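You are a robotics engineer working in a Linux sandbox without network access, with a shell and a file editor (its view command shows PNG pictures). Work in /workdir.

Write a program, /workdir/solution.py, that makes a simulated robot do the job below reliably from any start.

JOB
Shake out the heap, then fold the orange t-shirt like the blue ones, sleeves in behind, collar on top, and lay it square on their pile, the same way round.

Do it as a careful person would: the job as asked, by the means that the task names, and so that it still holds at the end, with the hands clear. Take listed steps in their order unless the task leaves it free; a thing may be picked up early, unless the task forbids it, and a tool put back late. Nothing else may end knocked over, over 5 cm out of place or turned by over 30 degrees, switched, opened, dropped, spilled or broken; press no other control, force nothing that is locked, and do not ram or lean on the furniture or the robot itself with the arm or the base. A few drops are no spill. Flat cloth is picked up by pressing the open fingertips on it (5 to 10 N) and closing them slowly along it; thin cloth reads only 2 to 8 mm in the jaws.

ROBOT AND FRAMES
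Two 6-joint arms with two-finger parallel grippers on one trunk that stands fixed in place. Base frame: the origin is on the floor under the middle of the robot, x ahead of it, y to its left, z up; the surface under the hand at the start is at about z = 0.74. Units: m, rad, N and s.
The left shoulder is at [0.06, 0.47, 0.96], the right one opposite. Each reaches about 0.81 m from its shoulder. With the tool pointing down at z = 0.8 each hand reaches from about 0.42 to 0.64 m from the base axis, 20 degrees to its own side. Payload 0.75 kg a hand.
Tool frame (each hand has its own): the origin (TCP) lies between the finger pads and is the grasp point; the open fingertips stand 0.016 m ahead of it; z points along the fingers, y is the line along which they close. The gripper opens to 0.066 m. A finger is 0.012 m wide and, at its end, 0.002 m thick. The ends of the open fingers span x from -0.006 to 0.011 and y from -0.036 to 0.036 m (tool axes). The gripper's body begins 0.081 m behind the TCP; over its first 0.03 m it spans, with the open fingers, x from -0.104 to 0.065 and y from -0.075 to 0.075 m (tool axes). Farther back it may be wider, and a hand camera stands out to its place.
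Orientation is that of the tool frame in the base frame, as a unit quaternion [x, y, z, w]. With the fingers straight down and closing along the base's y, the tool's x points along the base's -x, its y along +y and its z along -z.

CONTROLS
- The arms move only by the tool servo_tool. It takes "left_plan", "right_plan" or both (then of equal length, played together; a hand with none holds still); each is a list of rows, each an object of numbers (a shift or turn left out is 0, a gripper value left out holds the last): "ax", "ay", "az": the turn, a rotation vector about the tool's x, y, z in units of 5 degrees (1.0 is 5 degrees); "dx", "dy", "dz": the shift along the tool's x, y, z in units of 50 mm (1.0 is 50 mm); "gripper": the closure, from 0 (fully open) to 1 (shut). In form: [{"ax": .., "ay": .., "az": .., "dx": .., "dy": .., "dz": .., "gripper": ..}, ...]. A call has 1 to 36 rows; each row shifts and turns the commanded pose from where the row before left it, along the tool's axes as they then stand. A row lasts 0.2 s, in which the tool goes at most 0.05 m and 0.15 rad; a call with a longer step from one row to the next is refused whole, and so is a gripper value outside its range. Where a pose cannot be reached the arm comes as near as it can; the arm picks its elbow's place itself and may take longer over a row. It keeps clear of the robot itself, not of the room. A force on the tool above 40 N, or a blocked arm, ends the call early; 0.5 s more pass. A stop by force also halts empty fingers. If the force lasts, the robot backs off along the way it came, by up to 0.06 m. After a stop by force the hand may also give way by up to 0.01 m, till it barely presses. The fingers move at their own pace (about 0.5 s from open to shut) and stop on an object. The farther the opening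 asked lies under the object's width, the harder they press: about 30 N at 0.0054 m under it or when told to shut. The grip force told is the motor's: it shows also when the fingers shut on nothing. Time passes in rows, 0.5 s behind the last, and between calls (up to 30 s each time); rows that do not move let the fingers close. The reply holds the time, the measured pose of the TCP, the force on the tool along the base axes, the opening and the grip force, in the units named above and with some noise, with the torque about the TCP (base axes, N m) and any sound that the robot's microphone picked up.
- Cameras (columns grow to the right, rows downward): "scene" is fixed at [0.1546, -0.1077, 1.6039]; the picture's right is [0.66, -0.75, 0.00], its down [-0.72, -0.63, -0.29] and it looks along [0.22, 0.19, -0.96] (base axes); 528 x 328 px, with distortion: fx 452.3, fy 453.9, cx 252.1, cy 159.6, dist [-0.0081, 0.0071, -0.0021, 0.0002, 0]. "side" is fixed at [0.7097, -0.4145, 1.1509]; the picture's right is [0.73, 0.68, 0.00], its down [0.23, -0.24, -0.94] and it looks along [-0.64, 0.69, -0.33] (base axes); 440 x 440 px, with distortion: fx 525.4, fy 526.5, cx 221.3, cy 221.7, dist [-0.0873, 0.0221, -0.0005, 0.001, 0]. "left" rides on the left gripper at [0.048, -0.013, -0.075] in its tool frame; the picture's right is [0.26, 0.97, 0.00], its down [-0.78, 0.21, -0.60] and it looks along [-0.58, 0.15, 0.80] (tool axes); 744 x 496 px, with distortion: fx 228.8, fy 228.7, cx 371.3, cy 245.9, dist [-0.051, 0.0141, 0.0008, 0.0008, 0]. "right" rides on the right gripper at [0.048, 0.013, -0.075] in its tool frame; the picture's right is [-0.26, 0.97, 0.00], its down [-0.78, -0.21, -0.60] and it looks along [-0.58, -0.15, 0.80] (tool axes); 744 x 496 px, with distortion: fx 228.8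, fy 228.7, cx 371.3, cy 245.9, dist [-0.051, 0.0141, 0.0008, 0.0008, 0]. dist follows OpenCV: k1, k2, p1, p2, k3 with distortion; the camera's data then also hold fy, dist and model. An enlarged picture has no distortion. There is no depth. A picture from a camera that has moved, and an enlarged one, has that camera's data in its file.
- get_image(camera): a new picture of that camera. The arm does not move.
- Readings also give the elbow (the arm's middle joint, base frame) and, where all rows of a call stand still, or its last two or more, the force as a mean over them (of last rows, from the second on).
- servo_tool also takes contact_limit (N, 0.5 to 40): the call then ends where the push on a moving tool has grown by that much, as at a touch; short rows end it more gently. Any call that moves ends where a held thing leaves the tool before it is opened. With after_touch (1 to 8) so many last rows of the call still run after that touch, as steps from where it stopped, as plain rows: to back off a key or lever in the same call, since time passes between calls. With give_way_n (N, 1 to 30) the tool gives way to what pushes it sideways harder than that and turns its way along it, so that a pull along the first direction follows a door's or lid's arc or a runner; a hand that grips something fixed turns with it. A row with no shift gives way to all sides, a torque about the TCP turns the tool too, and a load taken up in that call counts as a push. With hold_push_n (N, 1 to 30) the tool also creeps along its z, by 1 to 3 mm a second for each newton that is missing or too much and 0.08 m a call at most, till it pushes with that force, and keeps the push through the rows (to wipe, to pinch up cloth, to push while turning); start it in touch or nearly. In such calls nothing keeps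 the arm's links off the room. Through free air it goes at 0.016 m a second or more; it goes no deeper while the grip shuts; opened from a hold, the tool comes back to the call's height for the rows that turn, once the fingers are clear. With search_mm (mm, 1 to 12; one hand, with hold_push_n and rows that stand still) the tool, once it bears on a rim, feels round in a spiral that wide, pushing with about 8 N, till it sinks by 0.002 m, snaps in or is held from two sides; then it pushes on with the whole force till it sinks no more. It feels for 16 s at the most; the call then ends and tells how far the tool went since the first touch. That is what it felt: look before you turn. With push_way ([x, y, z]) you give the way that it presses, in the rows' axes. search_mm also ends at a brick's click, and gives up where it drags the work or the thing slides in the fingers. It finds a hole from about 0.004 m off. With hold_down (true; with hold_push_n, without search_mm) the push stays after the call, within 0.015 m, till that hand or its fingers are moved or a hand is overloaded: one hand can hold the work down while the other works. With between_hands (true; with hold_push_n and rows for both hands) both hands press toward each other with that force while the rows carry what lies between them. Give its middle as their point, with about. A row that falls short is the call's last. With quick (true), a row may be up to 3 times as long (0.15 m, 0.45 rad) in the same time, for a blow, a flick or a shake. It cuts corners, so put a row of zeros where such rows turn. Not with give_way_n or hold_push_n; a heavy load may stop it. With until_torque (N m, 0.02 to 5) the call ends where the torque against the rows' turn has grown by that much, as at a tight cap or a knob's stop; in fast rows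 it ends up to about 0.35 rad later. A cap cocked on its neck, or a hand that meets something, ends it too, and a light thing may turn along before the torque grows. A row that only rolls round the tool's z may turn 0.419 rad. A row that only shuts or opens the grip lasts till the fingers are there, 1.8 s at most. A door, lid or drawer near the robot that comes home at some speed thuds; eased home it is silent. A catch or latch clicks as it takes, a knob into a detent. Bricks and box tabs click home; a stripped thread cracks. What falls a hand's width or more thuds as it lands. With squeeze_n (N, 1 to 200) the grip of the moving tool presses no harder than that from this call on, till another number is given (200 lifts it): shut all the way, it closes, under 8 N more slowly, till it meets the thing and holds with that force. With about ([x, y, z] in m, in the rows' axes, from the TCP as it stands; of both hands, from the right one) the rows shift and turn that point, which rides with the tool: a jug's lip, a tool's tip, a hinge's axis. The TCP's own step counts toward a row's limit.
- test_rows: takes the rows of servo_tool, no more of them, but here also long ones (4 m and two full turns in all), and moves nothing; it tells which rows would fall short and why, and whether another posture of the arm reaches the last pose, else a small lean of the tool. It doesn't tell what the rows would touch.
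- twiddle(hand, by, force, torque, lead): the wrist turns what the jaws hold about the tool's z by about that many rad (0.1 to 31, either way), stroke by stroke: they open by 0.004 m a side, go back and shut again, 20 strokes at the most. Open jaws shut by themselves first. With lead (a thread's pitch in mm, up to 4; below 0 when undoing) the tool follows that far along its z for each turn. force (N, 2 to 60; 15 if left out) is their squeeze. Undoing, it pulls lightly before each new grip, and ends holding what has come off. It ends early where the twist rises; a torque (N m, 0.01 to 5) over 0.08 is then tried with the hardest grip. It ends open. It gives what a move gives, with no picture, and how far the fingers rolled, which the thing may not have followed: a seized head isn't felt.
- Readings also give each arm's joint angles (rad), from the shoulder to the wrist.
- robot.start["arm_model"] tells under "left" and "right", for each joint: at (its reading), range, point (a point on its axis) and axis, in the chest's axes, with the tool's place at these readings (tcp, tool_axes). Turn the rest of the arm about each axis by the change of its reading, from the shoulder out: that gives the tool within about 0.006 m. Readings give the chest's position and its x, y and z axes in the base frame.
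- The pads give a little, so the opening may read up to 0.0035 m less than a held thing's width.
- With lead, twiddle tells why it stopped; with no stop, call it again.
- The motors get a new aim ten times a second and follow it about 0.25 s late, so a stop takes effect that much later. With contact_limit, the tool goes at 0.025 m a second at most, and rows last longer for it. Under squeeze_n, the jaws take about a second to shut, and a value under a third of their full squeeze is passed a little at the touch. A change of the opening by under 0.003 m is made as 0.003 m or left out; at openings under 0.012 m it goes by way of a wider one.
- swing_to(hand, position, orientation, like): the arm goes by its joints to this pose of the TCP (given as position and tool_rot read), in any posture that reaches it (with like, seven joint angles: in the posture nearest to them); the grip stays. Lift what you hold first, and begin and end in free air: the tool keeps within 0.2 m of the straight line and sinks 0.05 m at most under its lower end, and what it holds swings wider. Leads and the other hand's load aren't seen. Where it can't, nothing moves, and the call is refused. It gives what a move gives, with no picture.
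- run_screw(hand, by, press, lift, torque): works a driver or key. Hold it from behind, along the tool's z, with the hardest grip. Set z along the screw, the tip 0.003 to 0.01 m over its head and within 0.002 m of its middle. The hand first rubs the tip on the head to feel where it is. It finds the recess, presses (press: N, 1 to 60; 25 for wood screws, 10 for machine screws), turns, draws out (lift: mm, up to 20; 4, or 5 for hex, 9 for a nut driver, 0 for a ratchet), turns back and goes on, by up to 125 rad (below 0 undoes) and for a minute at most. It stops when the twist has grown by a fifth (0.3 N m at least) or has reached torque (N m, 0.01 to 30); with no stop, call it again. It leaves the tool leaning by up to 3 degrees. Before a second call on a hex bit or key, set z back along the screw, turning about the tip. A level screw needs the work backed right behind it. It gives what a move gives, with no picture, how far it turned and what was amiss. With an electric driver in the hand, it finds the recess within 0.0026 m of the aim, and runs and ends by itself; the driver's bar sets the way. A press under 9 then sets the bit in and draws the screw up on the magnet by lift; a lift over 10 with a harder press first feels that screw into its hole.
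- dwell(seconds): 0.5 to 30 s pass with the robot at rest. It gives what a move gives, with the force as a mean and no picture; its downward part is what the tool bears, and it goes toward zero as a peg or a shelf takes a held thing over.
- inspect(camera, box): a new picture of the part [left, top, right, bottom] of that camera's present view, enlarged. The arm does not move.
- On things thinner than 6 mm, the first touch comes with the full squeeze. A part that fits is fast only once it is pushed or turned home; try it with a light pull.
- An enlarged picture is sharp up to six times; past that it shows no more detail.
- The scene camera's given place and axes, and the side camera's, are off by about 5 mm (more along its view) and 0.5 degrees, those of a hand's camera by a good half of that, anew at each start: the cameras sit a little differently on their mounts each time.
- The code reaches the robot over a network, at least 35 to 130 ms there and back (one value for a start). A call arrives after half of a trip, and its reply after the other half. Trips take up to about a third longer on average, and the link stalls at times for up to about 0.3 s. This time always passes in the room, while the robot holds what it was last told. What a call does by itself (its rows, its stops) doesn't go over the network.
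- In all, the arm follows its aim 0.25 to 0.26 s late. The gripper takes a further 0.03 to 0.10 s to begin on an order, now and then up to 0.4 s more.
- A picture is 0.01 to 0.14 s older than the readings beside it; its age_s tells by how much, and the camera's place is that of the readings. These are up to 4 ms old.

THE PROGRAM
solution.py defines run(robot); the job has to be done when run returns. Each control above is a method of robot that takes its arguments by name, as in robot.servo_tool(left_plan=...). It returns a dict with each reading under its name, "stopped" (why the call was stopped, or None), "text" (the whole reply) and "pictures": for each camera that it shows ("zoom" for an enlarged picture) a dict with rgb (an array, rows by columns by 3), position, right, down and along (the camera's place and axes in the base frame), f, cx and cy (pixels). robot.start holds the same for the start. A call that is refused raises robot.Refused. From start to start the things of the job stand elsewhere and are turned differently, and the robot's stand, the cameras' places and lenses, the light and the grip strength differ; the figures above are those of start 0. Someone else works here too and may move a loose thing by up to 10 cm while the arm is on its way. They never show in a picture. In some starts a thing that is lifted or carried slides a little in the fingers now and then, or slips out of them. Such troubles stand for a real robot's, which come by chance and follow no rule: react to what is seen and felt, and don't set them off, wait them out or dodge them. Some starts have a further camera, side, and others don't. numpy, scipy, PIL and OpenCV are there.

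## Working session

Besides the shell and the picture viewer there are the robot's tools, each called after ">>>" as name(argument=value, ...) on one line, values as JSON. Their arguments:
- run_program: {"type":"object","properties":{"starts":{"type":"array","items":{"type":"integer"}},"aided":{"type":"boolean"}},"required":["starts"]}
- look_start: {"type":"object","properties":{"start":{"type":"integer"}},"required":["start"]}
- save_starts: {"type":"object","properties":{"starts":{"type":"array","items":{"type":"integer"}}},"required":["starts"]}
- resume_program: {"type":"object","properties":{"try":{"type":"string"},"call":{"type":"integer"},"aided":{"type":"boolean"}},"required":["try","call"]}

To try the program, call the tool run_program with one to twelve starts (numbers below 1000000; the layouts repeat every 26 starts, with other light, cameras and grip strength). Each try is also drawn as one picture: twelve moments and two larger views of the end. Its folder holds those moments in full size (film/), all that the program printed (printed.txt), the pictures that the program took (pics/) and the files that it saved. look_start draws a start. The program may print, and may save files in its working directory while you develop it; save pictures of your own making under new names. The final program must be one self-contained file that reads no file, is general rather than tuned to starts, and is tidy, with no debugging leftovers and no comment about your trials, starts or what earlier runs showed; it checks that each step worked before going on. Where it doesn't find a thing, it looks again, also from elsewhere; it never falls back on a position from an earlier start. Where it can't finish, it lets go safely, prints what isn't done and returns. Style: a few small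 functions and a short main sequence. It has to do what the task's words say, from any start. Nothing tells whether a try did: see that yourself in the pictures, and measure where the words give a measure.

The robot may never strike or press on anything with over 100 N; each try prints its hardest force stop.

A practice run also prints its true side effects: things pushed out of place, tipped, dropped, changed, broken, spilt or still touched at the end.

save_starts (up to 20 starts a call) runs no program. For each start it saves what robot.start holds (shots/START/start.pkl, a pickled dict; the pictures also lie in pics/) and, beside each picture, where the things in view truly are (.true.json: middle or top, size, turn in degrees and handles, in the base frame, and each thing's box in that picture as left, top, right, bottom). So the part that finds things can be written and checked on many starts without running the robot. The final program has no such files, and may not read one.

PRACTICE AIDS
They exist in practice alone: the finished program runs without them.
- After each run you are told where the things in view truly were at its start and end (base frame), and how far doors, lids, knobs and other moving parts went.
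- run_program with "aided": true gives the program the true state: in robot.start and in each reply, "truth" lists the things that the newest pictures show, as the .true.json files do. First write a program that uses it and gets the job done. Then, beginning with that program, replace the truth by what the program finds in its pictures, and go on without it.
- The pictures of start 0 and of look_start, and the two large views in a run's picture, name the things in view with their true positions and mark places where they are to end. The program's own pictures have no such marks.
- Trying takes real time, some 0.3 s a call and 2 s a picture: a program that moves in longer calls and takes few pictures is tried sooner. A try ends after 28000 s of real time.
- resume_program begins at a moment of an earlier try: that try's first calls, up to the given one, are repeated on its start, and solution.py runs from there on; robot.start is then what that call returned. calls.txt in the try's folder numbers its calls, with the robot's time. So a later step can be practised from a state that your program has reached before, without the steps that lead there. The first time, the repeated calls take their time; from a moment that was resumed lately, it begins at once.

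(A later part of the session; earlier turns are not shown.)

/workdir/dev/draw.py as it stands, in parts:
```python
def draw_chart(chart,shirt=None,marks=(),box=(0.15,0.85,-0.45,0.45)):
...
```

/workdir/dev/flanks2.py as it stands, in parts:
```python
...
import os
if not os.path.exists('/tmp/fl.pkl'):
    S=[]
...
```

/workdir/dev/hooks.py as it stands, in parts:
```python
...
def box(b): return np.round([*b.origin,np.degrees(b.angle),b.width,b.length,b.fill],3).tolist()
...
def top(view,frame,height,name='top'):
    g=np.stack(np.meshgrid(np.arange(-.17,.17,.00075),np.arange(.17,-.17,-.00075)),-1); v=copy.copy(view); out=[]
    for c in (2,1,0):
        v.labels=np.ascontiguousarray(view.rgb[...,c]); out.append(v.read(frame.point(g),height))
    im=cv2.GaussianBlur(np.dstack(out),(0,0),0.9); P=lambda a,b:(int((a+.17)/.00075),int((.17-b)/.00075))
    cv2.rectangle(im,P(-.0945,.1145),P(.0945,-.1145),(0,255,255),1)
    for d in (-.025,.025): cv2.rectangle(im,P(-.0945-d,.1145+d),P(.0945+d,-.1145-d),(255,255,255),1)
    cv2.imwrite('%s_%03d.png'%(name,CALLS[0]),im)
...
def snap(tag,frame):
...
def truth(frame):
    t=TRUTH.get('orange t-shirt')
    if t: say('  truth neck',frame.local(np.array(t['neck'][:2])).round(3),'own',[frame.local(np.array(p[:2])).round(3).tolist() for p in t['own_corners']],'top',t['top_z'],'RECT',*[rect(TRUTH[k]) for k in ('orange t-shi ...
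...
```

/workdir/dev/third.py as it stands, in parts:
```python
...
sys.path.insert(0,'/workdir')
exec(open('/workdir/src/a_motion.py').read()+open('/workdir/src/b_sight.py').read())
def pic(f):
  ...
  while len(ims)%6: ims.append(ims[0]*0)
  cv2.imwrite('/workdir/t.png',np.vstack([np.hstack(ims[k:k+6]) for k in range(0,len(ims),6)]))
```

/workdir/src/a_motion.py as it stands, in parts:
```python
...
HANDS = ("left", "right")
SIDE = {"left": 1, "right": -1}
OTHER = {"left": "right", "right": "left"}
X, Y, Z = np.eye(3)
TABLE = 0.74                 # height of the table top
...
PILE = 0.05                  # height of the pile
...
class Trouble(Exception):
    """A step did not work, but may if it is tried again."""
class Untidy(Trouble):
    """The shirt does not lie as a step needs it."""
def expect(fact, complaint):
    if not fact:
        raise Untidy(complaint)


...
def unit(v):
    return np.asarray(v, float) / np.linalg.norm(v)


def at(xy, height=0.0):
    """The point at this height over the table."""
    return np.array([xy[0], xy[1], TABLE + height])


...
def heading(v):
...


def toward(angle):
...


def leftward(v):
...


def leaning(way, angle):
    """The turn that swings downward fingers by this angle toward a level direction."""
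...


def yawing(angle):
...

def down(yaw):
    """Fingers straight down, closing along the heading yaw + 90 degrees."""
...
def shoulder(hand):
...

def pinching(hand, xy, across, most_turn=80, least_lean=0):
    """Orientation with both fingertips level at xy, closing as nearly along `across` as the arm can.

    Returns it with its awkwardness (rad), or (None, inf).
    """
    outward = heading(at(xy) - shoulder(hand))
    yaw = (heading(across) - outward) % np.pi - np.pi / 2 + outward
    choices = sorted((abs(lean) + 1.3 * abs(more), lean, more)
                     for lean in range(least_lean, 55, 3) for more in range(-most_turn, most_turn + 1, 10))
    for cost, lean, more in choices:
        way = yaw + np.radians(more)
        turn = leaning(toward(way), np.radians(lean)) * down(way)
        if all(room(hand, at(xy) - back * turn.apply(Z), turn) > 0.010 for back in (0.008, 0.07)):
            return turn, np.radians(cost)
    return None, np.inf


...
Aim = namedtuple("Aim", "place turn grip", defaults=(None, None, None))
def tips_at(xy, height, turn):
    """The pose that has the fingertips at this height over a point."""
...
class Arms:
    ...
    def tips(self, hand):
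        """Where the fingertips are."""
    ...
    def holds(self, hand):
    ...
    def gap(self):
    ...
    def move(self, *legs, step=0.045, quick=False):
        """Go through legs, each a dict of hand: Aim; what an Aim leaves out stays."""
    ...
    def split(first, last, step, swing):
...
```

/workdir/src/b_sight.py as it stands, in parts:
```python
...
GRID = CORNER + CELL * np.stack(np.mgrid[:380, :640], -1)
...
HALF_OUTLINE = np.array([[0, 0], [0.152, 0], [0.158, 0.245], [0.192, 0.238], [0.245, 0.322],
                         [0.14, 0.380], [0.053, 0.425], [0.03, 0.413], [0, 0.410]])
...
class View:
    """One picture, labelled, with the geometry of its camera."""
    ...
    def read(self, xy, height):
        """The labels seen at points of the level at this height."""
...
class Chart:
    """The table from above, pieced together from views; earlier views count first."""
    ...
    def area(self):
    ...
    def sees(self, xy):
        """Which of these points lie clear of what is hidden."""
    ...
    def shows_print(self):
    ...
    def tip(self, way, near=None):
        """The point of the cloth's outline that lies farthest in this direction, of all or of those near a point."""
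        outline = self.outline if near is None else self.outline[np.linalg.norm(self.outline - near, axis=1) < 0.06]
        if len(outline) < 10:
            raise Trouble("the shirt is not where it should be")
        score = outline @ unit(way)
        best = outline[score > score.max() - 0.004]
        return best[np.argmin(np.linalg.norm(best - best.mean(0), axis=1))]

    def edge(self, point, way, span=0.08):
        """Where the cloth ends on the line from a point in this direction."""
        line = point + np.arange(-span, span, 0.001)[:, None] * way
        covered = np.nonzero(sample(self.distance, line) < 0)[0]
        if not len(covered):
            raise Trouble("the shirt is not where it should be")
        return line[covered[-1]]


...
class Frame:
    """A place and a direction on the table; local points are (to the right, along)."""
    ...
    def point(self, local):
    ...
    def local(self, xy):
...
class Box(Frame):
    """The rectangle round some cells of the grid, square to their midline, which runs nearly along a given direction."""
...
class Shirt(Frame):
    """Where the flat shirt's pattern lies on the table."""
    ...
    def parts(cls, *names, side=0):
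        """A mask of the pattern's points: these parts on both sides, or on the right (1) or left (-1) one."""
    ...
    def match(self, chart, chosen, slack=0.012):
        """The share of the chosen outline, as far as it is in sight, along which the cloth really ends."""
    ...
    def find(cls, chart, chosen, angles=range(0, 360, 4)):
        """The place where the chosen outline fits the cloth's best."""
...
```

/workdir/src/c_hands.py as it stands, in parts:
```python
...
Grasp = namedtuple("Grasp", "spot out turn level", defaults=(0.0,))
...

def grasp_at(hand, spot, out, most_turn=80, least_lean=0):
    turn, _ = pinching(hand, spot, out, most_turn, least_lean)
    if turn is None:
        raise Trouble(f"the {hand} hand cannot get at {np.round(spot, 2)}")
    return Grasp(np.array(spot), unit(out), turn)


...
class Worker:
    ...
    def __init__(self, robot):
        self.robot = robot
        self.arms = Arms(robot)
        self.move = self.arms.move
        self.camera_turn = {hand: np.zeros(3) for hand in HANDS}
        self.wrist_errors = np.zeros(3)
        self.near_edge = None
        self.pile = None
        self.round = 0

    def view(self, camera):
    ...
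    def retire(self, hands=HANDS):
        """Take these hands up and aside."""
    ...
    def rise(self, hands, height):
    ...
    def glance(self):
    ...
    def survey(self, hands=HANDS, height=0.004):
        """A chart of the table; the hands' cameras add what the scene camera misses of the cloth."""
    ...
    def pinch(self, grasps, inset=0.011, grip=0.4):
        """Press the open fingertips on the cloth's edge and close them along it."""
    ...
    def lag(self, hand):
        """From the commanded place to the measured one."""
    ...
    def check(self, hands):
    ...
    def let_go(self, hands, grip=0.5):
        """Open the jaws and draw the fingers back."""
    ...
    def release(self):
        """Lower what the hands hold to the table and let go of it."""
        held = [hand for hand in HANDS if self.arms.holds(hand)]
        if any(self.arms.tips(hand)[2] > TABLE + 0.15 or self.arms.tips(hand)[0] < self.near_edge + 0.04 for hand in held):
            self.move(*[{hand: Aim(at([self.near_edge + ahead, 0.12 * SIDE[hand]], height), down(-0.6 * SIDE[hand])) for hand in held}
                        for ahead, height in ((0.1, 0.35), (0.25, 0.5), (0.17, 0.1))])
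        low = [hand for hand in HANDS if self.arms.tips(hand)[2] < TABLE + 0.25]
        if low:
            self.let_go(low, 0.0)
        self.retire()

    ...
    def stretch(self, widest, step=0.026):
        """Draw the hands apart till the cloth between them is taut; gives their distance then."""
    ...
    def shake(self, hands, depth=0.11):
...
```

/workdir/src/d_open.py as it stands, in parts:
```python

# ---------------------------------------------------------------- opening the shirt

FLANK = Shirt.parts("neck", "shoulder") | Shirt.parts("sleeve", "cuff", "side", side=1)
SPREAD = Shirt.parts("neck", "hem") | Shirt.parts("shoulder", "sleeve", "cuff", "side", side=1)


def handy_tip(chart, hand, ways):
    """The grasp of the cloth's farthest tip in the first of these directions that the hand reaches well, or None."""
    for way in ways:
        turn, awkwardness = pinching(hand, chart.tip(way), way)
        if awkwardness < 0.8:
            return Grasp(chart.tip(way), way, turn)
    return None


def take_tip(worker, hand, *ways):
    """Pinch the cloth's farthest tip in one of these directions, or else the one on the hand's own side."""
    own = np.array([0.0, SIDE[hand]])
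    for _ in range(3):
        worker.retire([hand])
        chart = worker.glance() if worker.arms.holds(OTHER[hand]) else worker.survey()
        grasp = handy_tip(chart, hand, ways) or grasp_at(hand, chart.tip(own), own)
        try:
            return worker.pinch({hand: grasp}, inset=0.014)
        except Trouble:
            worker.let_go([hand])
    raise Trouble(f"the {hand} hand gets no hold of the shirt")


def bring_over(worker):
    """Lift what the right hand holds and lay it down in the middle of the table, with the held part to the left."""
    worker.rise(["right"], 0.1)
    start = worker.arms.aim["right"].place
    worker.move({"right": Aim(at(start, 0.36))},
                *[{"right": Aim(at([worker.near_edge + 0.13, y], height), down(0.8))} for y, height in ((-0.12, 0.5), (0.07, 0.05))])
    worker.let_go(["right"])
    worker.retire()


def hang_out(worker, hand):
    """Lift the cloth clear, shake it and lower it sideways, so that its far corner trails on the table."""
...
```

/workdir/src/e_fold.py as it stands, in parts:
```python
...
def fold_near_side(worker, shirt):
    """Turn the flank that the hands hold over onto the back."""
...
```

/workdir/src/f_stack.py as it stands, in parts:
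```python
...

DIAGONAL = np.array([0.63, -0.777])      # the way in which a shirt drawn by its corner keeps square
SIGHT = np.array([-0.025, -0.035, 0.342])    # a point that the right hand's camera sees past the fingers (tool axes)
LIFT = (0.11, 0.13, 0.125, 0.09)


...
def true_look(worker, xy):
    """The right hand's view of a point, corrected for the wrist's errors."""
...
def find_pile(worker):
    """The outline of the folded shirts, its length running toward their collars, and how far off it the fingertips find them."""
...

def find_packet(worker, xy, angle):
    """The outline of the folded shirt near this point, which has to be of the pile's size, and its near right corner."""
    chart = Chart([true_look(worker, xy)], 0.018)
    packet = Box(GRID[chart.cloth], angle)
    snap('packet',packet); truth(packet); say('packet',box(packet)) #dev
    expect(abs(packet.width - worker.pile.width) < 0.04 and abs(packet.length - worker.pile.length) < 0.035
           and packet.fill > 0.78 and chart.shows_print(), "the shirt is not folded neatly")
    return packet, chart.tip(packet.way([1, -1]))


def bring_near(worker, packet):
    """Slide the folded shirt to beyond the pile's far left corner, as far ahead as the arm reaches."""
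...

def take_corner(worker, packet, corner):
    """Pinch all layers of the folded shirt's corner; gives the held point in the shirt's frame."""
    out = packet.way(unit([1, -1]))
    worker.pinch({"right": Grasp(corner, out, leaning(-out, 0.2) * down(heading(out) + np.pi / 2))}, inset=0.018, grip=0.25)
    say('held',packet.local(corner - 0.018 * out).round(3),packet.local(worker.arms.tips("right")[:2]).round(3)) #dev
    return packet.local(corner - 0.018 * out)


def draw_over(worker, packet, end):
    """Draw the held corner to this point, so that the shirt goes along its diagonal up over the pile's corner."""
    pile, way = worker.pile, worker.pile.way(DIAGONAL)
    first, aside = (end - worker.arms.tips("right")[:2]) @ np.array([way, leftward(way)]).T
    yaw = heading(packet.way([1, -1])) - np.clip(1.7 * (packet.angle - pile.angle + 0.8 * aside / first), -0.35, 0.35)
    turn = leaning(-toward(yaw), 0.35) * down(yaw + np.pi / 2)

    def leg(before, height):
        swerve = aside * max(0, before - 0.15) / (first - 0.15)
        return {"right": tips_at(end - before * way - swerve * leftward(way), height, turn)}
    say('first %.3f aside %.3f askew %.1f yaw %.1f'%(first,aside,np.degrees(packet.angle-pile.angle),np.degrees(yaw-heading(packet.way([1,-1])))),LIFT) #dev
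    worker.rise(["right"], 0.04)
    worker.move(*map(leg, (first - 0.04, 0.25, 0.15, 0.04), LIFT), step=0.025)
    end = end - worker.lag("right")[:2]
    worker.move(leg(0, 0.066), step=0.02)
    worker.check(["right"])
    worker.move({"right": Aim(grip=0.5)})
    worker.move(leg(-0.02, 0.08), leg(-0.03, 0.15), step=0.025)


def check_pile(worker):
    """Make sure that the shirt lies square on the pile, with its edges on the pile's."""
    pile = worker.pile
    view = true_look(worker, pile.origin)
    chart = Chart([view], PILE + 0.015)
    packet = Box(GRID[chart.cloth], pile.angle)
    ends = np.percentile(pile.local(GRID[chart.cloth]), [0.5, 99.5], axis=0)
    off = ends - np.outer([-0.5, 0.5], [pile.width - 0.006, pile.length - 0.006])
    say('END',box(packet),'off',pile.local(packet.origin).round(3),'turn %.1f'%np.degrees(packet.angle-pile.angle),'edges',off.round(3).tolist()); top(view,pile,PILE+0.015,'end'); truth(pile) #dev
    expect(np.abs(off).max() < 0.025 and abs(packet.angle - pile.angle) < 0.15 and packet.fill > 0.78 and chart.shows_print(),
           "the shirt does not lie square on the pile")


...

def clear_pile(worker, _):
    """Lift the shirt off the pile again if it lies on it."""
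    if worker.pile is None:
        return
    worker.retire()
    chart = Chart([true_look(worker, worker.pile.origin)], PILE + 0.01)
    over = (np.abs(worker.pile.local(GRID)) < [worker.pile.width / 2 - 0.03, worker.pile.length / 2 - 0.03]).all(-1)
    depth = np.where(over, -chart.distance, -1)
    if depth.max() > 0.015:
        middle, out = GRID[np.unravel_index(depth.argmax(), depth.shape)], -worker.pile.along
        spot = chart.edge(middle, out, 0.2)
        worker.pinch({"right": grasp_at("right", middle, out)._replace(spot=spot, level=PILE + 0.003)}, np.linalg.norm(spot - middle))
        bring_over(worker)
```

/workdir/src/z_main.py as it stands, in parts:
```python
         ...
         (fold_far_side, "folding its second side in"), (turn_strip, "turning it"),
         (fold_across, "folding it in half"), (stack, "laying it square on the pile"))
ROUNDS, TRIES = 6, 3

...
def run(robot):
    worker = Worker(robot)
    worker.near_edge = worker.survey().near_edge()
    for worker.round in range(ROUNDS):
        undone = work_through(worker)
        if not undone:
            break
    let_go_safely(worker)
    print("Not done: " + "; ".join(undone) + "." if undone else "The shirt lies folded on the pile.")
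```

```bash
cd /workdir && mkdir -p old/v065 && cp src/*.py old/v065/ && python3 - <<'EOF'
import re
def sub(f,a,b,n=1):
    s=open(f).read(); assert s.count(a)>=1,(f,a); open(f,'w').write(s.replace(a,b) if n==0 else s.replace(a,b,n))
sub('src/b_sight.py','''        if len(outline) < 10:
            raise Trouble("the shirt is not where it should be")
''','''        expect(len(outline) > 9, "the shirt is not where it should be")
''')
sub('src/b_sight.py','''        if not len(covered):
            raise Trouble("the shirt is not where it should be")
''','''        expect(len(covered), "the shirt is not where it should be")
''')
sub('src/c_hands.py','''    if turn is None:
        raise Trouble(f"the {hand} hand cannot get at {np.round(spot, 2)}")
''','''    expect(turn is not None, f"the {hand} hand cannot get at {np.round(spot, 2)}")
''')
sub('src/c_hands.py','''        if any(self.arms.tips(hand)[2] > TABLE + 0.15 or self.arms.tips(hand)[0] < self.near_edge + 0.04 for hand in held):''',
'''        if any(self.arms.tips(hand)[2] > TABLE + 0.15 for hand in held):''')
sub('src/c_hands.py','''        self.round = 0
''','')
sub('src/c_hands.py','''def grasp_at(hand, spot, out, most_turn=80, least_lean=0):
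    turn, _ = pinching(hand, spot, out, most_turn, least_lean)''','''def grasp_at(hand, spot, out, most_turn=80):
    turn, _ = pinching(hand, spot, out, most_turn)''')
sub('src/a_motion.py','most_turn=80, least_lean=0','most_turn=80')
sub('src/a_motion.py','range(least_lean, 55, 3)','range(0, 55, 3)')

open('src/d_open.py','w').write('''

# ---------------------------------------------------------------- opening the shirt

FLANK = Shirt.parts("neck", "shoulder") | Shirt.parts("sleeve", "cuff", "side", side=1)
SPREAD = Shirt.parts("neck", "hem") | Shirt.parts("shoulder", "sleeve", "cuff", "side", side=1)
HEM_CORNER = Shirt.parts("hem", "side", side=1) & (Shirt.POINTS[:, 1] < 0.2)
OPEN = 0.072                 # the shirt covers more than this when its corners show (square metres)
SLANT = 0.5                  # the hanging cloth is trailed this far ahead for each step aside


def handy_tip(chart, hand, *ways):
    """The grasp of the cloth's farthest tip in the first of these directions that the hand reaches well, or None."""
    for way in map(unit, ways):
        turn, awkwardness = pinching(hand, chart.tip(way), way)
        if awkwardness < 0.9:
            return Grasp(chart.tip(way), way, turn)
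    return None


def take_tip(worker, hand, way):
    """Pinch the cloth's farthest tip in this direction, or else one on the hand's own side."""
    own = np.array([0.0, SIDE[hand]])
    for _ in range(3):
        worker.retire([hand])
        chart = worker.glance() if worker.arms.holds(OTHER[hand]) else worker.survey()
        grasp = handy_tip(chart, hand, way, own, own - X[:2]) or grasp_at(hand, chart.tip(-X[:2]), -X[:2])
        try:
            return worker.pinch({hand: grasp}, inset=0.014)
        except Trouble:
            worker.let_go([hand])
    raise Trouble(f"the {hand} hand gets no hold of the shirt")


def bring_over(worker, hand):
    """Lift what a hand holds and lay it down in the middle of the table, with the held part toward the other hand."""
    worker.rise([hand], 0.1)
    worker.move({hand: Aim(at(worker.arms.aim[hand].place, 0.36))},
                *[{hand: Aim(at([worker.near_edge + 0.13, y * SIDE[hand]], height), down(-0.8 * SIDE[hand]))}
                  for y, height in ((0.2, 0.5), (-0.1, 0.05))])
    worker.let_go([hand])
    worker.retire()


def hang_out(worker, hand):
    """Lift the cloth clear, shake it and trail it aside on the table; gives the way in which its far corner points."""
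    def place(y, height):
        return at([worker.near_edge + 0.14 + SLANT * y, y * SIDE[hand]], height)
    outward = place(0, 0) - shoulder(hand)
    worker.rise([hand], 0.1)
    worker.move({hand: Aim(place(0.0, 0.62) + 0.03 * SIDE[hand] * Y, leaning(outward, 1.2) * down(heading(outward)))})
    worker.shake([hand])
    worker.move({hand: Aim(place(-0.08, 0.57))}, {hand: Aim(place(0.14, 0.32))},
                {hand: Aim(place(0.26, 0.24), leaning(outward, 0.8) * down(heading(outward) / 2))}, step=0.035)
    worker.check([hand])
    return unit([-SLANT, -SIDE[hand]])


def first_hold(chart):
    """The hands that take the cloth in turn, so that the right one gets a corner of the hem, and the way to the first tip."""
    if chart.area() < OPEN:
        return ["left", "right", "left"], Y[:2]
    shirt = Shirt.find(chart, HEM_CORNER)
    say('hem',round(shirt.match(chart, HEM_CORNER),2),round(np.degrees(shirt.angle)),shirt.point(HALF_OUTLINE[1]).round(2)); snap('hem',shirt) #dev
    if shirt.match(chart, HEM_CORNER) > 0.85:
        return ["right", "left"], shirt.way([1, -1])
    return ["left", "right"], X[:2]


def take_far_corners(worker):
    """Let the cloth hang from each hand in turn while the other takes its lowest corner."""
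    chart = worker.survey()
    hands, way = first_hold(chart)
    say('order',hands,way.round(2)) #dev
    if not handy_tip(chart, hands[0], way):
        take_tip(worker, hands[1], way)
        bring_over(worker, hands[1])
        way = SIDE[hands[0]] * Y[:2]
    take_tip(worker, hands[0], way)
    for hand in hands[:-1]:
        if worker.arms.holds(OTHER[hand]):
            worker.let_go([OTHER[hand]])
            worker.retire([OTHER[hand]])
        take_tip(worker, OTHER[hand], hang_out(worker, hand))
    worker.rise(hands[-1:], 0.1)


def shake_out(worker, _):
    """Shake the shirt, stretch it between two far corners and lay it down; the right hand keeps its corner."""
    def both(x, height):
        middle = worker.near_edge - 0.15
        return {hand: Aim(at([x, middle + SIDE[hand] * width / 2], height), down(-0.6 * SIDE[hand])) for hand in HANDS}
    take_far_corners(worker)
    width = min(0.40, worker.arms.gap())
    worker.move(both(0.50, 0.44))
    width = worker.stretch(0.58) - 0.01
    say('diagonal',round(width,3)) #dev
    worker.move(both(0.64, 0.38), both(0.57, 0.26), both(worker.near_edge + 0.06, 0.04))
    worker.let_go(["left"], 0.3)


def take_flank(worker):
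    """Get the far sleeve into the left hand and the hem's corner of the same side into the right."""
    holding = worker.arms.holds("right")
    chart = worker.survey(["left"] if holding else HANDS)
    shirt = Shirt.find(chart, FLANK, range(36, 128, 4))
    up, off, corner = shirt.way(unit([1, 2])), shirt.way(unit([1, -1])), shirt.point(HALF_OUTLINE[1])
    kept = holding and np.linalg.norm(worker.arms.tips("right")[:2] - corner) < 0.075
    say('flank',round(shirt.match(chart, FLANK),2),round(shirt.match(chart, Shirt.parts("sleeve", side=1)),2),round(np.degrees(shirt.angle)),shirt.local(worker.arms.tips("right")[:2]).round(3)); snap('flank',shirt) #dev
    expect(shirt.match(chart, FLANK) > (0.45 if kept else 0.6) and shirt.match(chart, Shirt.parts("sleeve", side=1)) > 0.35
           and shirt.angle > 0.6, "the shirt has not fallen open")
    if holding and not kept:
        worker.move({"right": Aim(at([worker.near_edge + 0.07, -0.2], 0.04))}, step=0.03)
        raise Trouble("the right hand has not got the hem's corner")
    grasps = {"left": grasp_at("left", chart.edge(shirt.point([0.20, 0.347]), up, 0.05), up, 50)}
    if not kept:
        grasps["right"] = grasp_at("right", chart.tip(off, corner), off)
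    worker.pinch(grasps)
    worker.rise(HANDS, 0.08)


def spread(worker):
    """Shake the shirt by its flank and lay it across the table, keeping hold of it; gives where it ought to lie."""
    bed = Frame([max(0.49, worker.near_edge + 0.215), -0.225], np.radians(100))

    def both(across, height, hanging=1.0):
        lead = {"left": 0.048, "right": 0.0}
        return {hand: Aim(at(bed.point([across - lead[hand] * (1 - hanging), 0.175 + SIDE[hand] * width / 2]),
                             height + lead[hand] * hanging), down(bed.angle - np.pi / 2 - 0.3 * SIDE[hand])) for hand in HANDS}
    width = 0.28
    worker.move(both(0.0, 0.45))
    width = worker.stretch(0.42) - 0.02
    worker.move(both(0.0, 0.45))
    worker.shake(HANDS, 0.05)
    far = min(0.26, 0.745 - bed.origin[0])
    worker.move(both(far, 0.41), both(far - 0.01, 0.36), both(far - 0.12, 0.22), both(0.0, 0.10, 0.5), both(-0.08, 0.045, 0),
                both(-0.14, 0.025, 0), step=0.04)
    worker.check(HANDS)
    return Shirt(bed.point([-0.025, -0.006]), bed.angle + 0.07)


def lay_flat(worker, _):
    """Spread the shirt on its face with its collar to the left, and fold its near side in."""
    take_flank(worker)
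    shirt = spread(worker)
    chart = worker.glance()
    in_sight = chart.sees(shirt.point(Shirt.POINTS[SPREAD])).mean() > 0.5
    say('seen',chart.sees(shirt.point(Shirt.POINTS[SPREAD])).mean().round(2),shirt.origin.round(3)) #dev
    if in_sight:
        shirt = Shirt.find(chart, SPREAD, range(96, 110, 4))
    say('spread',shirt.origin.round(3),round(np.degrees(shirt.angle)),round(shirt.match(chart,SPREAD,0.025),2),chart.shows_print(),[shirt.local(worker.arms.tips(h)[:2]).round(3) for h in HANDS]); snap('spread',shirt) #dev
    if chart.shows_print() or in_sight and shirt.match(chart, SPREAD, 0.025) < 0.55:
        raise Trouble("the shirt does not lie flat on its face")
    fold_near_side(worker, shirt)
    return shirt
''')

s=open('src/f_stack.py').read()
s=s.replace('''DIAGONAL = np.array([0.63, -0.777])      # the way in which a shirt drawn by its corner keeps square
SIGHT = np.array([-0.025, -0.035, 0.342])    # a point that the right hand's camera sees past the fingers (tool axes)
LIFT = (0.11, 0.13, 0.125, 0.09)
''','''DIAGONAL = unit([0.53, -0.85])               # the way in which a shirt drawn by its corner keeps square
SIGHT = np.array([-0.025, -0.035, 0.342])    # a point that the right hand's camera sees past the fingers (tool axes)
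BITE = 0.018                                 # how far inside its edge the folded shirt is pinched
NUDGES = 4
''')
s=s.replace('''    expect(abs(packet.width - worker.pile.width) < 0.04 and abs(packet.length - worker.pile.length) < 0.035
           and packet.fill > 0.78 and chart.shows_print(), "the shirt is not folded neatly")
''','''    expect(neat(chart, packet, worker.pile, 0.03), "the shirt is not folded neatly")
''')
s=s.replace('''def find_packet(''','''def neat(chart, packet, pile, slack):
    """Whether the folded shirt is a full rectangle of the pile's size, with its front on top."""
    return max(abs(packet.width - pile.width), abs(packet.length - pile.length)) < slack and packet.fill > 0.78 and chart.shows_print()


def find_packet(''')
i=s.index('def take_corner'); j=s.index('def clear_pile')
s=s[:i]+'''def take_corner(worker, packet, corner):
    """Pinch all layers of the folded shirt's corner; gives the held point in the shirt's frame."""
    out = packet.way(unit([1, -1]))
    worker.pinch({"right": Grasp(corner, out, leaning(-out, 0.2) * down(heading(out) + np.pi / 2))}, inset=BITE, grip=0.25)
    say('held',packet.local(corner - BITE * out).round(3),packet.local(worker.arms.tips("right")[:2]).round(3)) #dev
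    return packet.local(corner - BITE * out)


def set_down(worker, end, out):
    """Lower the held edge onto the pile at this point, let go of it and leave outward."""
    end, turn = end - worker.lag("right")[:2], worker.arms.aim["right"].turn
    worker.move({"right": tips_at(end, PILE + 0.016, turn)}, step=0.02)
    worker.check(["right"])
    worker.move({"right": Aim(grip=0.5)})
    worker.move(*[{"right": tips_at(end + way * out, PILE + height, turn)} for way, height in ((0.02, 0.03), (0.03, 0.1))], step=0.025)


def draw_over(worker, packet, end):
    """Draw the held corner to this point, so that the shirt goes along its diagonal up over the pile's corner."""
    pile, way = worker.pile, worker.pile.way(DIAGONAL)
    first, aside = (end - worker.arms.tips("right")[:2]) @ np.array([way, leftward(way)]).T
    yaw = heading(packet.way([1, -1])) - np.clip(packet.angle - pile.angle + 0.8 * aside / first, -0.3, 0.3)
    turn = leaning(-toward(yaw), 0.35) * down(yaw + np.pi / 2)

    def leg(before, height):
        swerve = aside * max(0, before - 0.15) / (first - 0.15)
        return {"right": tips_at(end - before * way - swerve * leftward(way), PILE + height, turn)}
    say('first %.3f aside %.3f askew %.1f yaw %.1f'%(first,aside,np.degrees(packet.angle-pile.angle),np.degrees(yaw-heading(packet.way([1,-1]))))) #dev
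    worker.rise(["right"], 0.04)
    worker.move(leg(first - 0.04, 0.06), leg(0.25, 0.08), leg(0.15, 0.075), leg(0.04, 0.04), step=0.025)
    set_down(worker, end, way)


def stack(worker, shirt):
    """Take the folded shirt by a corner and draw it onto the pile."""
    middle = Box(GRID[worker.survey().cloth], shirt.angle).origin
    worker.pile, drift = find_pile(worker)
    goal = bring_near(worker, find_packet(worker, middle, shirt.angle)[0])
    packet, corner = find_packet(worker, goal.origin, goal.angle)
    held = take_corner(worker, packet, corner)
    try:
        draw_over(worker, packet, worker.pile.point(held + [0.0, 0.003]) + drift)
    except Trouble as trouble:
        raise Untidy(trouble) from None


def pulls(chart, packet, pile):
    """Points of the shirt's edge that can be drawn outward to their places on the pile.

    Each comes with the turn that this gives the shirt, the way out of the shirt there and the way to its place.
    """
    half = np.array([packet.width, packet.length]) / 2
    for out in np.array([[1, 0], [0, 1], [-1, 0], [0, -1]]):
        for aside in np.linspace(-1, 1, 5):
            spot = chart.edge(packet.point(half * out + aside * (half - 0.04) * leftward(out)), packet.way(out))
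            held = packet.local(spot) - BITE * out
            pull = pile.point(held) - packet.point(held)
            on_pile = (np.abs(pile.local(packet.point(held))) < [pile.width / 2 - 0.012, pile.length / 2 - 0.012]).all()
            if on_pile and pull @ unit(packet.way(held)) > 0.4 * np.linalg.norm(pull) and pull @ packet.way(out) > 0:
                yield leftward(packet.way(held)) @ pull / (held @ held + half @ half / 3), spot, packet.way(out), pull


def nudge(worker, yaw, spot, out, pull):
    """Pinch the edge of the shirt that lies on the pile and draw it a little way."""
    worker.pinch({"right": grasp_at("right", spot, out)._replace(level=PILE)}, inset=BITE, grip=0.25)
    start, turn = worker.arms.tips("right")[:2], worker.arms.aim["right"].turn
    worker.move({"right": tips_at(start, PILE + 0.025, turn)},
                {"right": tips_at(start + 0.7 * pull, PILE + 0.03, yawing(yaw) * turn)}, step=0.015)
    set_down(worker, start + pull, out)


def square_up(worker, _):
    """Look at the shirt on the pile and draw at its edges till they lie on the pile's."""
    pile = worker.pile
    for left in reversed(range(NUDGES + 1)):
        view = true_look(worker, pile.origin)
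        chart = Chart([view], PILE + 0.015)
        packet = Box(GRID[chart.cloth], pile.angle)
        askew, shift = packet.angle - pile.angle, np.linalg.norm(packet.origin - pile.origin)
        ends = np.percentile(pile.local(GRID[chart.cloth]), [0.5, 99.5], axis=0)
        off = np.abs(ends - np.outer([-0.5, 0.5], [pile.width - 0.006, pile.length - 0.006])).max()
        say('END',box(packet),'off',pile.local(packet.origin).round(3),'turn %.1f'%np.degrees(askew),'edges %.3f'%off); top(view,pile,PILE+0.015,'end'); truth(pile) #dev
        expect(shift < 0.09 and neat(chart, packet, pile, 0.045), "the shirt has not got onto the pile")
        choices = sorted(pulls(chart, packet, pile), key=lambda choice: abs(askew + choice[0]))
        if not left or not choices or shift + 0.15 * abs(askew) < 0.019 and off < 0.018:
            break
        say('nudge yaw %.1f'%np.degrees(choices[0][0]),packet.local(choices[0][1]).round(3),(pile.local(pile.origin+choices[0][3])).round(3)) #dev
        nudge(worker, *choices[0])
    expect(off < 0.023 and abs(askew) < 0.13 and neat(chart, packet, pile, 0.025), "the shirt does not lie square on the pile")


'''+s[j:]
s=s.replace('bring_over(worker)','bring_over(worker, "right")')
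open('src/f_stack.py','w').write(s)
sub('src/z_main.py','''(fold_across, "folding it in half"), (stack, "laying it square on the pile"))
ROUNDS, TRIES = 6, 3''','''(fold_across, "folding it in half"), (stack, "laying it on the pile"), (square_up, "squaring it with the pile"))
ROUNDS, TRIES = 8, 4''')
sub('src/z_main.py','for worker.round in range(ROUNDS)','for _ in range(ROUNDS)')
EOF
cat > dev/t1.py <<'EOF'
# offline checks of first_hold and pulls
__name__='x'
import json,glob,pickle
for f in 'a_motion b_sight c_hands d_open e_fold f_stack'.split(): exec(open('/workdir/src/%s.py'%f).read())
exec(open('/workdir/dev/draw.py').read())
say=lambda *a:None; snap=say
def load(f):
    c=json.load(open(f[:-4]+'.json')); c['rgb']=cv2.imread(f)[:,:,::-1].copy(); return c
S=pickle.load(open('/tmp/fl.pkl','rb')); ims=[]
for name,dd in S:
    c=Chart.__new__(Chart); c.__dict__=dd
    s=Shirt.find(c,FLANK,range(36,128,4))
    if s.match(c,FLANK)>0.78 and name[:2] not in('52','75'): continue
    h=Shirt.find(c,HEM_CORNER); hands,way=first_hold(c)
    g=handy_tip(c,hands[0],way); g2=handy_tip(c,hands[1],way)
    im=draw_chart(c,h,[c.tip(way)],box=(0.15,0.75,-0.35,0.45)); cv2.putText(im,name+' %.2f %s %s %s'%(h.match(c,HEM_CORNER),''.join(x[0] for x in hands),bool(g),bool(g2)),(2,12),0,.45,(0,255,255)); ims.append(im)
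while len(ims)%6: ims.append(ims[0]*0)
cv2.imwrite('/workdir/t.png',np.vstack([np.hstack(ims[i:i+6]) for i in range(0,len(ims),6)]))
EOF
time python3 dev/t1.py
```

```text
real	0m28.957s
user	0m28.795s
sys	0m0.189s
```

View /workdir/t.png

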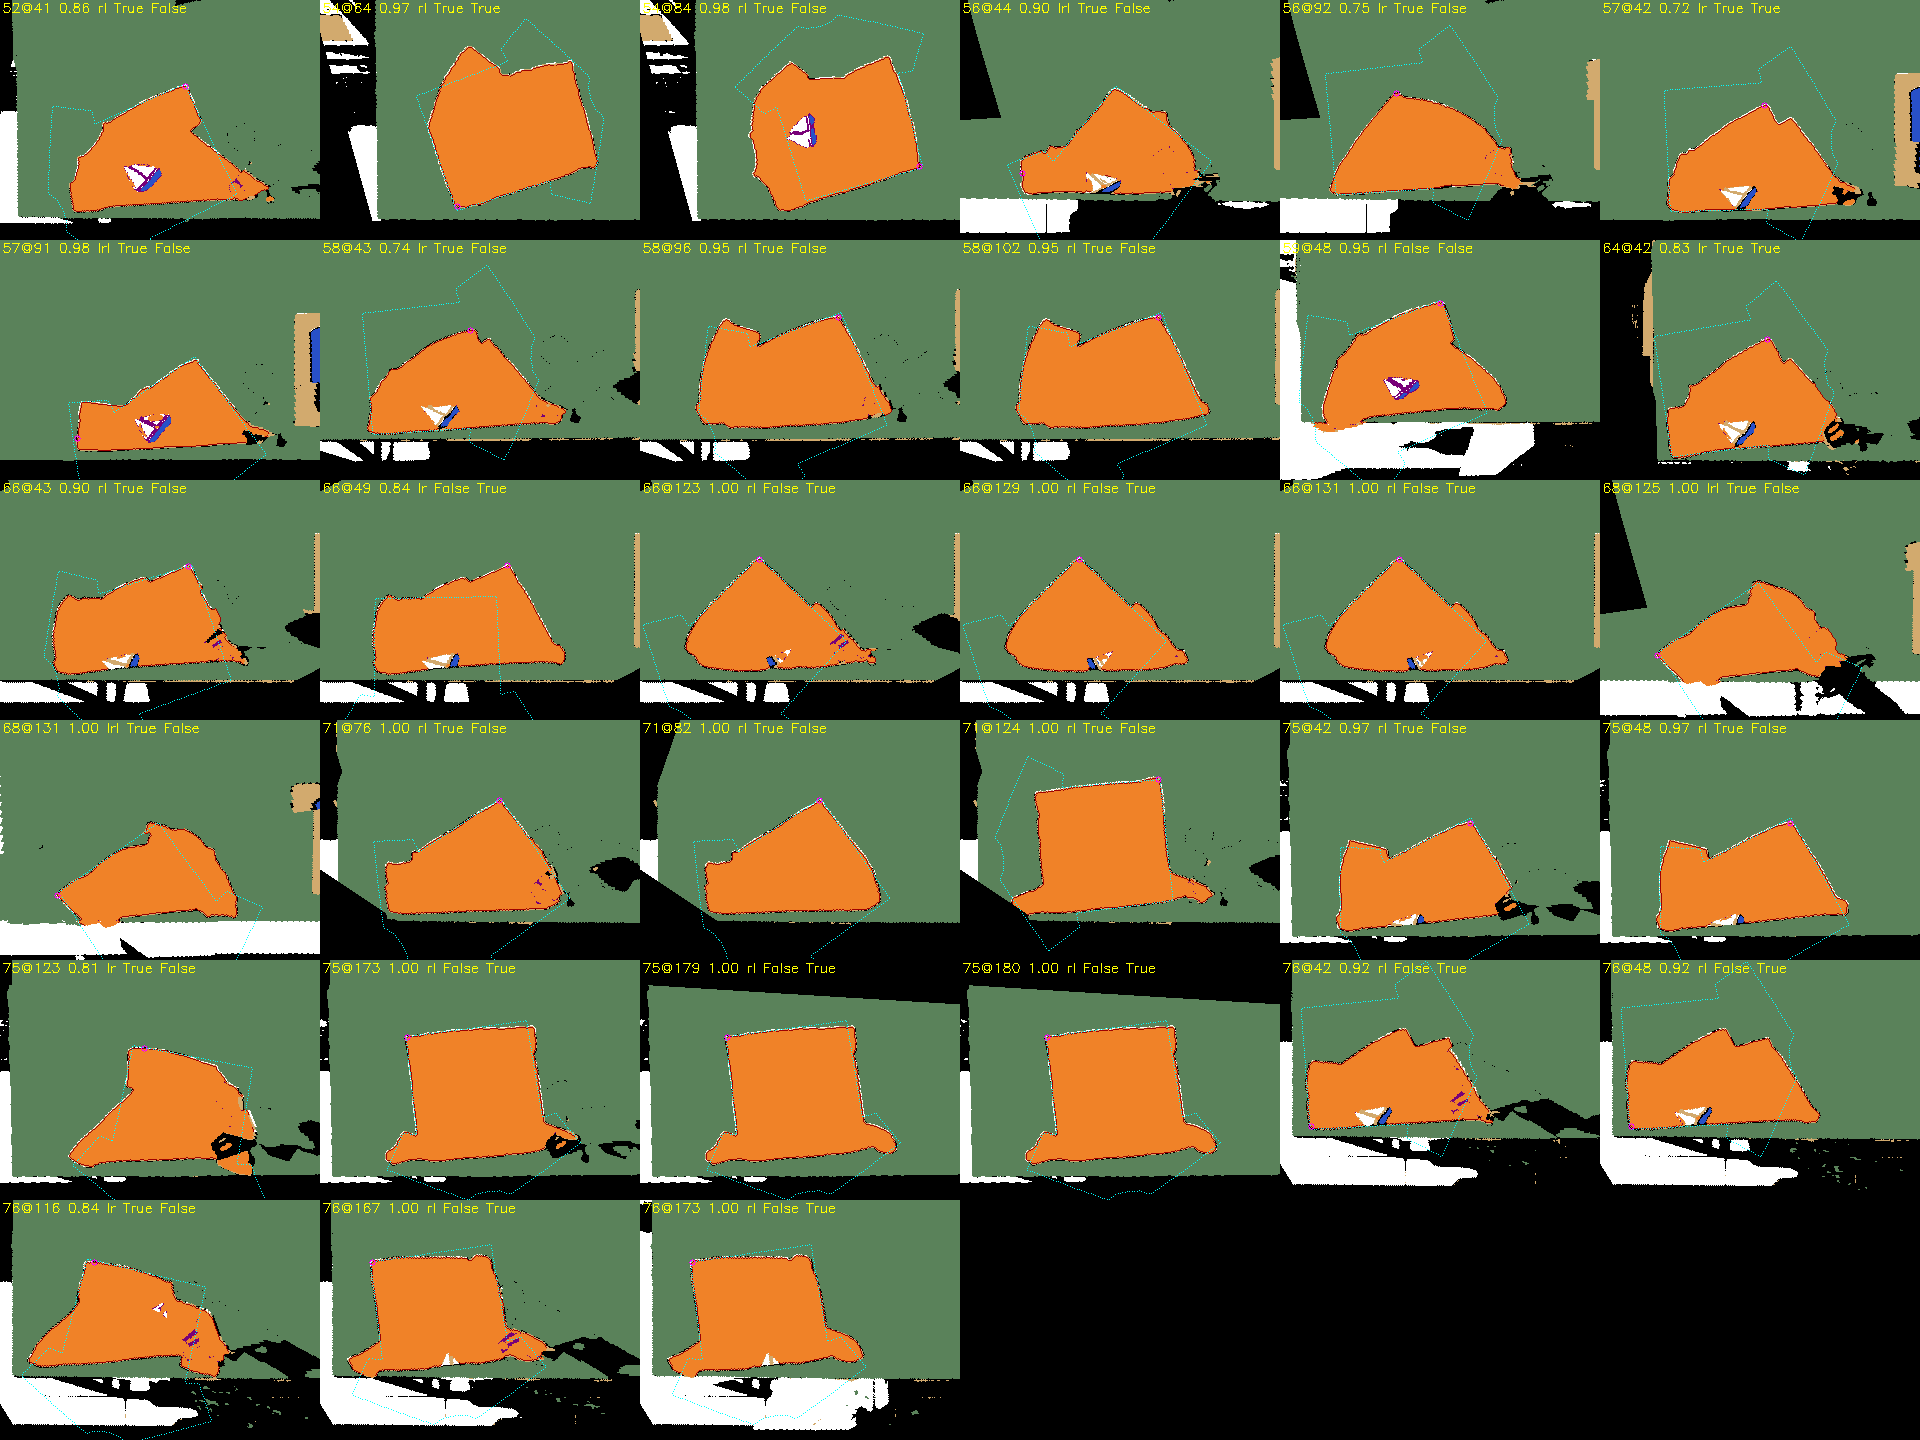

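```bash
cd /workdir && python3 - <<'EOF'
def sub(f,a,b):
    s=open(f).read(); assert s.count(a)==1,(f,a,s.count(a)); open(f,'w').write(s.replace(a,b))
f='src/d_open.py'
sub(f,'''Shirt.parts("hem", "side", side=1) & (Shirt.POINTS[:, 1] < 0.2)''','''Shirt.parts("hem", "side") & (Shirt.POINTS[:, 0] > -0.05) & (Shirt.POINTS[:, 1] < 0.2)''')
sub(f,'OPEN = 0.072 ','OPEN = 0.058 ')
sub(f,'Shirt.find(chart, HEM_CORNER)','Shirt.find(chart, HEM_CORNER, range(72, 164, 4))')
sub(f,'HEM_CORNER) > 0.85','HEM_CORNER) > 0.8')
sub(f,'''return ["left", "right"], X[:2]''','''return ["left", "right"], unit([2, 1])''')
sub(f,'handy_tip(chart, hand, way, own, own - X[:2])','handy_tip(chart, hand, way, own + X[:2], own, own - X[:2])')
EOF
python3 dev/t1.py; cat > dev/t2.py <<'EOF'
__name__='x'
import json,glob,pickle,re
for f in 'a_motion b_sight c_hands d_open e_fold f_stack'.split(): exec(open('/workdir/src/%s.py'%f).read())
def load(f):
    c=json.load(open(f[:-4]+'.json')); c['rgb']=cv2.imread(f)[:,:,::-1].copy(); return c
for st in (64,65,67,70,72,73,74):
    d='/workdir/runs/065_start%d'%st; L=open(d+'/log.txt').read()
    calls=[l.split() for l in open(d+'/calls.txt') if l[0].isdigit()]
    gets=[int(c[0]) for c in calls if c[-1]=='get_image']
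    fs=[f for f in sorted(glob.glob(d+'/pics/*.png')) if not f.split('/')[-1].startswith('000')]
    n=int(sorted(glob.glob(d+'/end_*.png'))[0][-7:-4]); v=View(load(fs[min(range(len(gets)),key=lambda i:abs(gets[i]-n))]))
    P=eval(re.search(r'PILE (\[.*?\])',L).group(1)); E=eval(re.search(r'END (\[.*?\])',L).group(1))
    chart=Chart([v],PILE+0.015); packet=Box(GRID[chart.cloth],0)
    pile=Frame(np.array(P[:2])+packet.origin-E[:2],np.radians(P[2])+packet.angle-np.radians(E[2])); pile.width,pile.length=P[3:5]
    askew=packet.angle-pile.angle; print(st,pile.local(packet.origin).round(3),np.degrees(askew).round(1),round(np.linalg.norm(packet.origin-pile.origin)+.15*abs(askew),3))
    for c in sorted(pulls(chart,packet,pile),key=lambda c:abs(askew+c[0]))[:3]:
        g=grasp_at('right',c[1],c[2]); print('   left %.1f'%np.degrees(askew+c[0]),'at',packet.local(c[1]).round(3),'pull',pile.local(pile.origin+c[3]).round(3),'lean',np.degrees(np.arccos(-g.turn.apply(Z)[2])).round())
EOF
python3 dev/t2.py
```

```text
64 [-0.029 -0.014] 17.0 0.077
   left 5.6 at [0.099 0.038] pull [ 0.044 -0.008] lean 0.0
   left 11.6 at [0.094 0.   ] pull [ 0.033 -0.008] lean 0.0
   left 15.8 at [ 0.089 -0.038] pull [ 0.021 -0.008] lean 0.0
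65 [-0.011  0.003] 6.2 0.028
   left 0.4 at [0.098 0.035] pull [ 0.015 -0.011] lean 0.0
   left 1.9 at [ 0.1 -0. ] pull [ 0.012 -0.012] lean 0.0
   left 3.5 at [ 0.094 -0.035] pull [ 0.008 -0.011] lean nan
67 [-0.008 -0.005] 6.3 0.026
   left 1.8 at [0.111 0.073] pull [ 0.016 -0.004] lean 0.0
   left 3.3 at [0.106 0.036] pull [ 0.012 -0.004] lean 0.0
   left 4.7 at [ 0.103 -0.   ] pull [ 0.008 -0.004] lean 0.0
70 [0.007 0.   ] 2.3 0.013
   left 0.2 at [-0.096 -0.036] pull [-0.009  0.003] lean 0.0
   left -0.6 at [-0.088 -0.073] pull [-0.01   0.003] lean 0.0
   left 1.2 at [-0.101 -0.   ] pull [-0.007  0.003] lean 0.0
72 [-0.005 -0.01 ] 10.0 0.037
   left 4.6 at [0.032 0.095] pull [0.018 0.005] lean 0.0
   left 4.7 at [0.101 0.073] pull [ 0.018 -0.004] lean nan
   left 7.0 at [0.094 0.037] pull [ 0.012 -0.003] lean nan
73 [-0.011 -0.006] 8.9 0.036
   left 1.7 at [0.09  0.073] pull [ 0.023 -0.005] lean 0.0
   left 4.0 at [0.091 0.037] pull [ 0.018 -0.005] lean 0.0
   left 6.5 at [ 0.089 -0.   ] pull [ 0.012 -0.005] lean nan
74 [-0.031 -0.031] 17.2 0.089
   left -1.8 at [0.029 0.108] pull [0.059 0.027] lean nan
   left 2.8 at [0.093 0.077] pull [0.057 0.012] lean nan
   left 9.3 at [0.094 0.039] pull [0.046 0.01 ] lean nan/workdir/dev/t2.py:17: RuntimeWarning: invalid value encountered in arccos
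  g=grasp_at('right',c[1],c[2]); print('   left %.1f'%np.degrees(askew+c[0]),'at',packet.local(c[1]).round(3),'pull',pile.local(pile.origin+c[3]).round(3),'lean',np.degrees(np.arccos(-g.turn.apply(Z)[2])).round())
```

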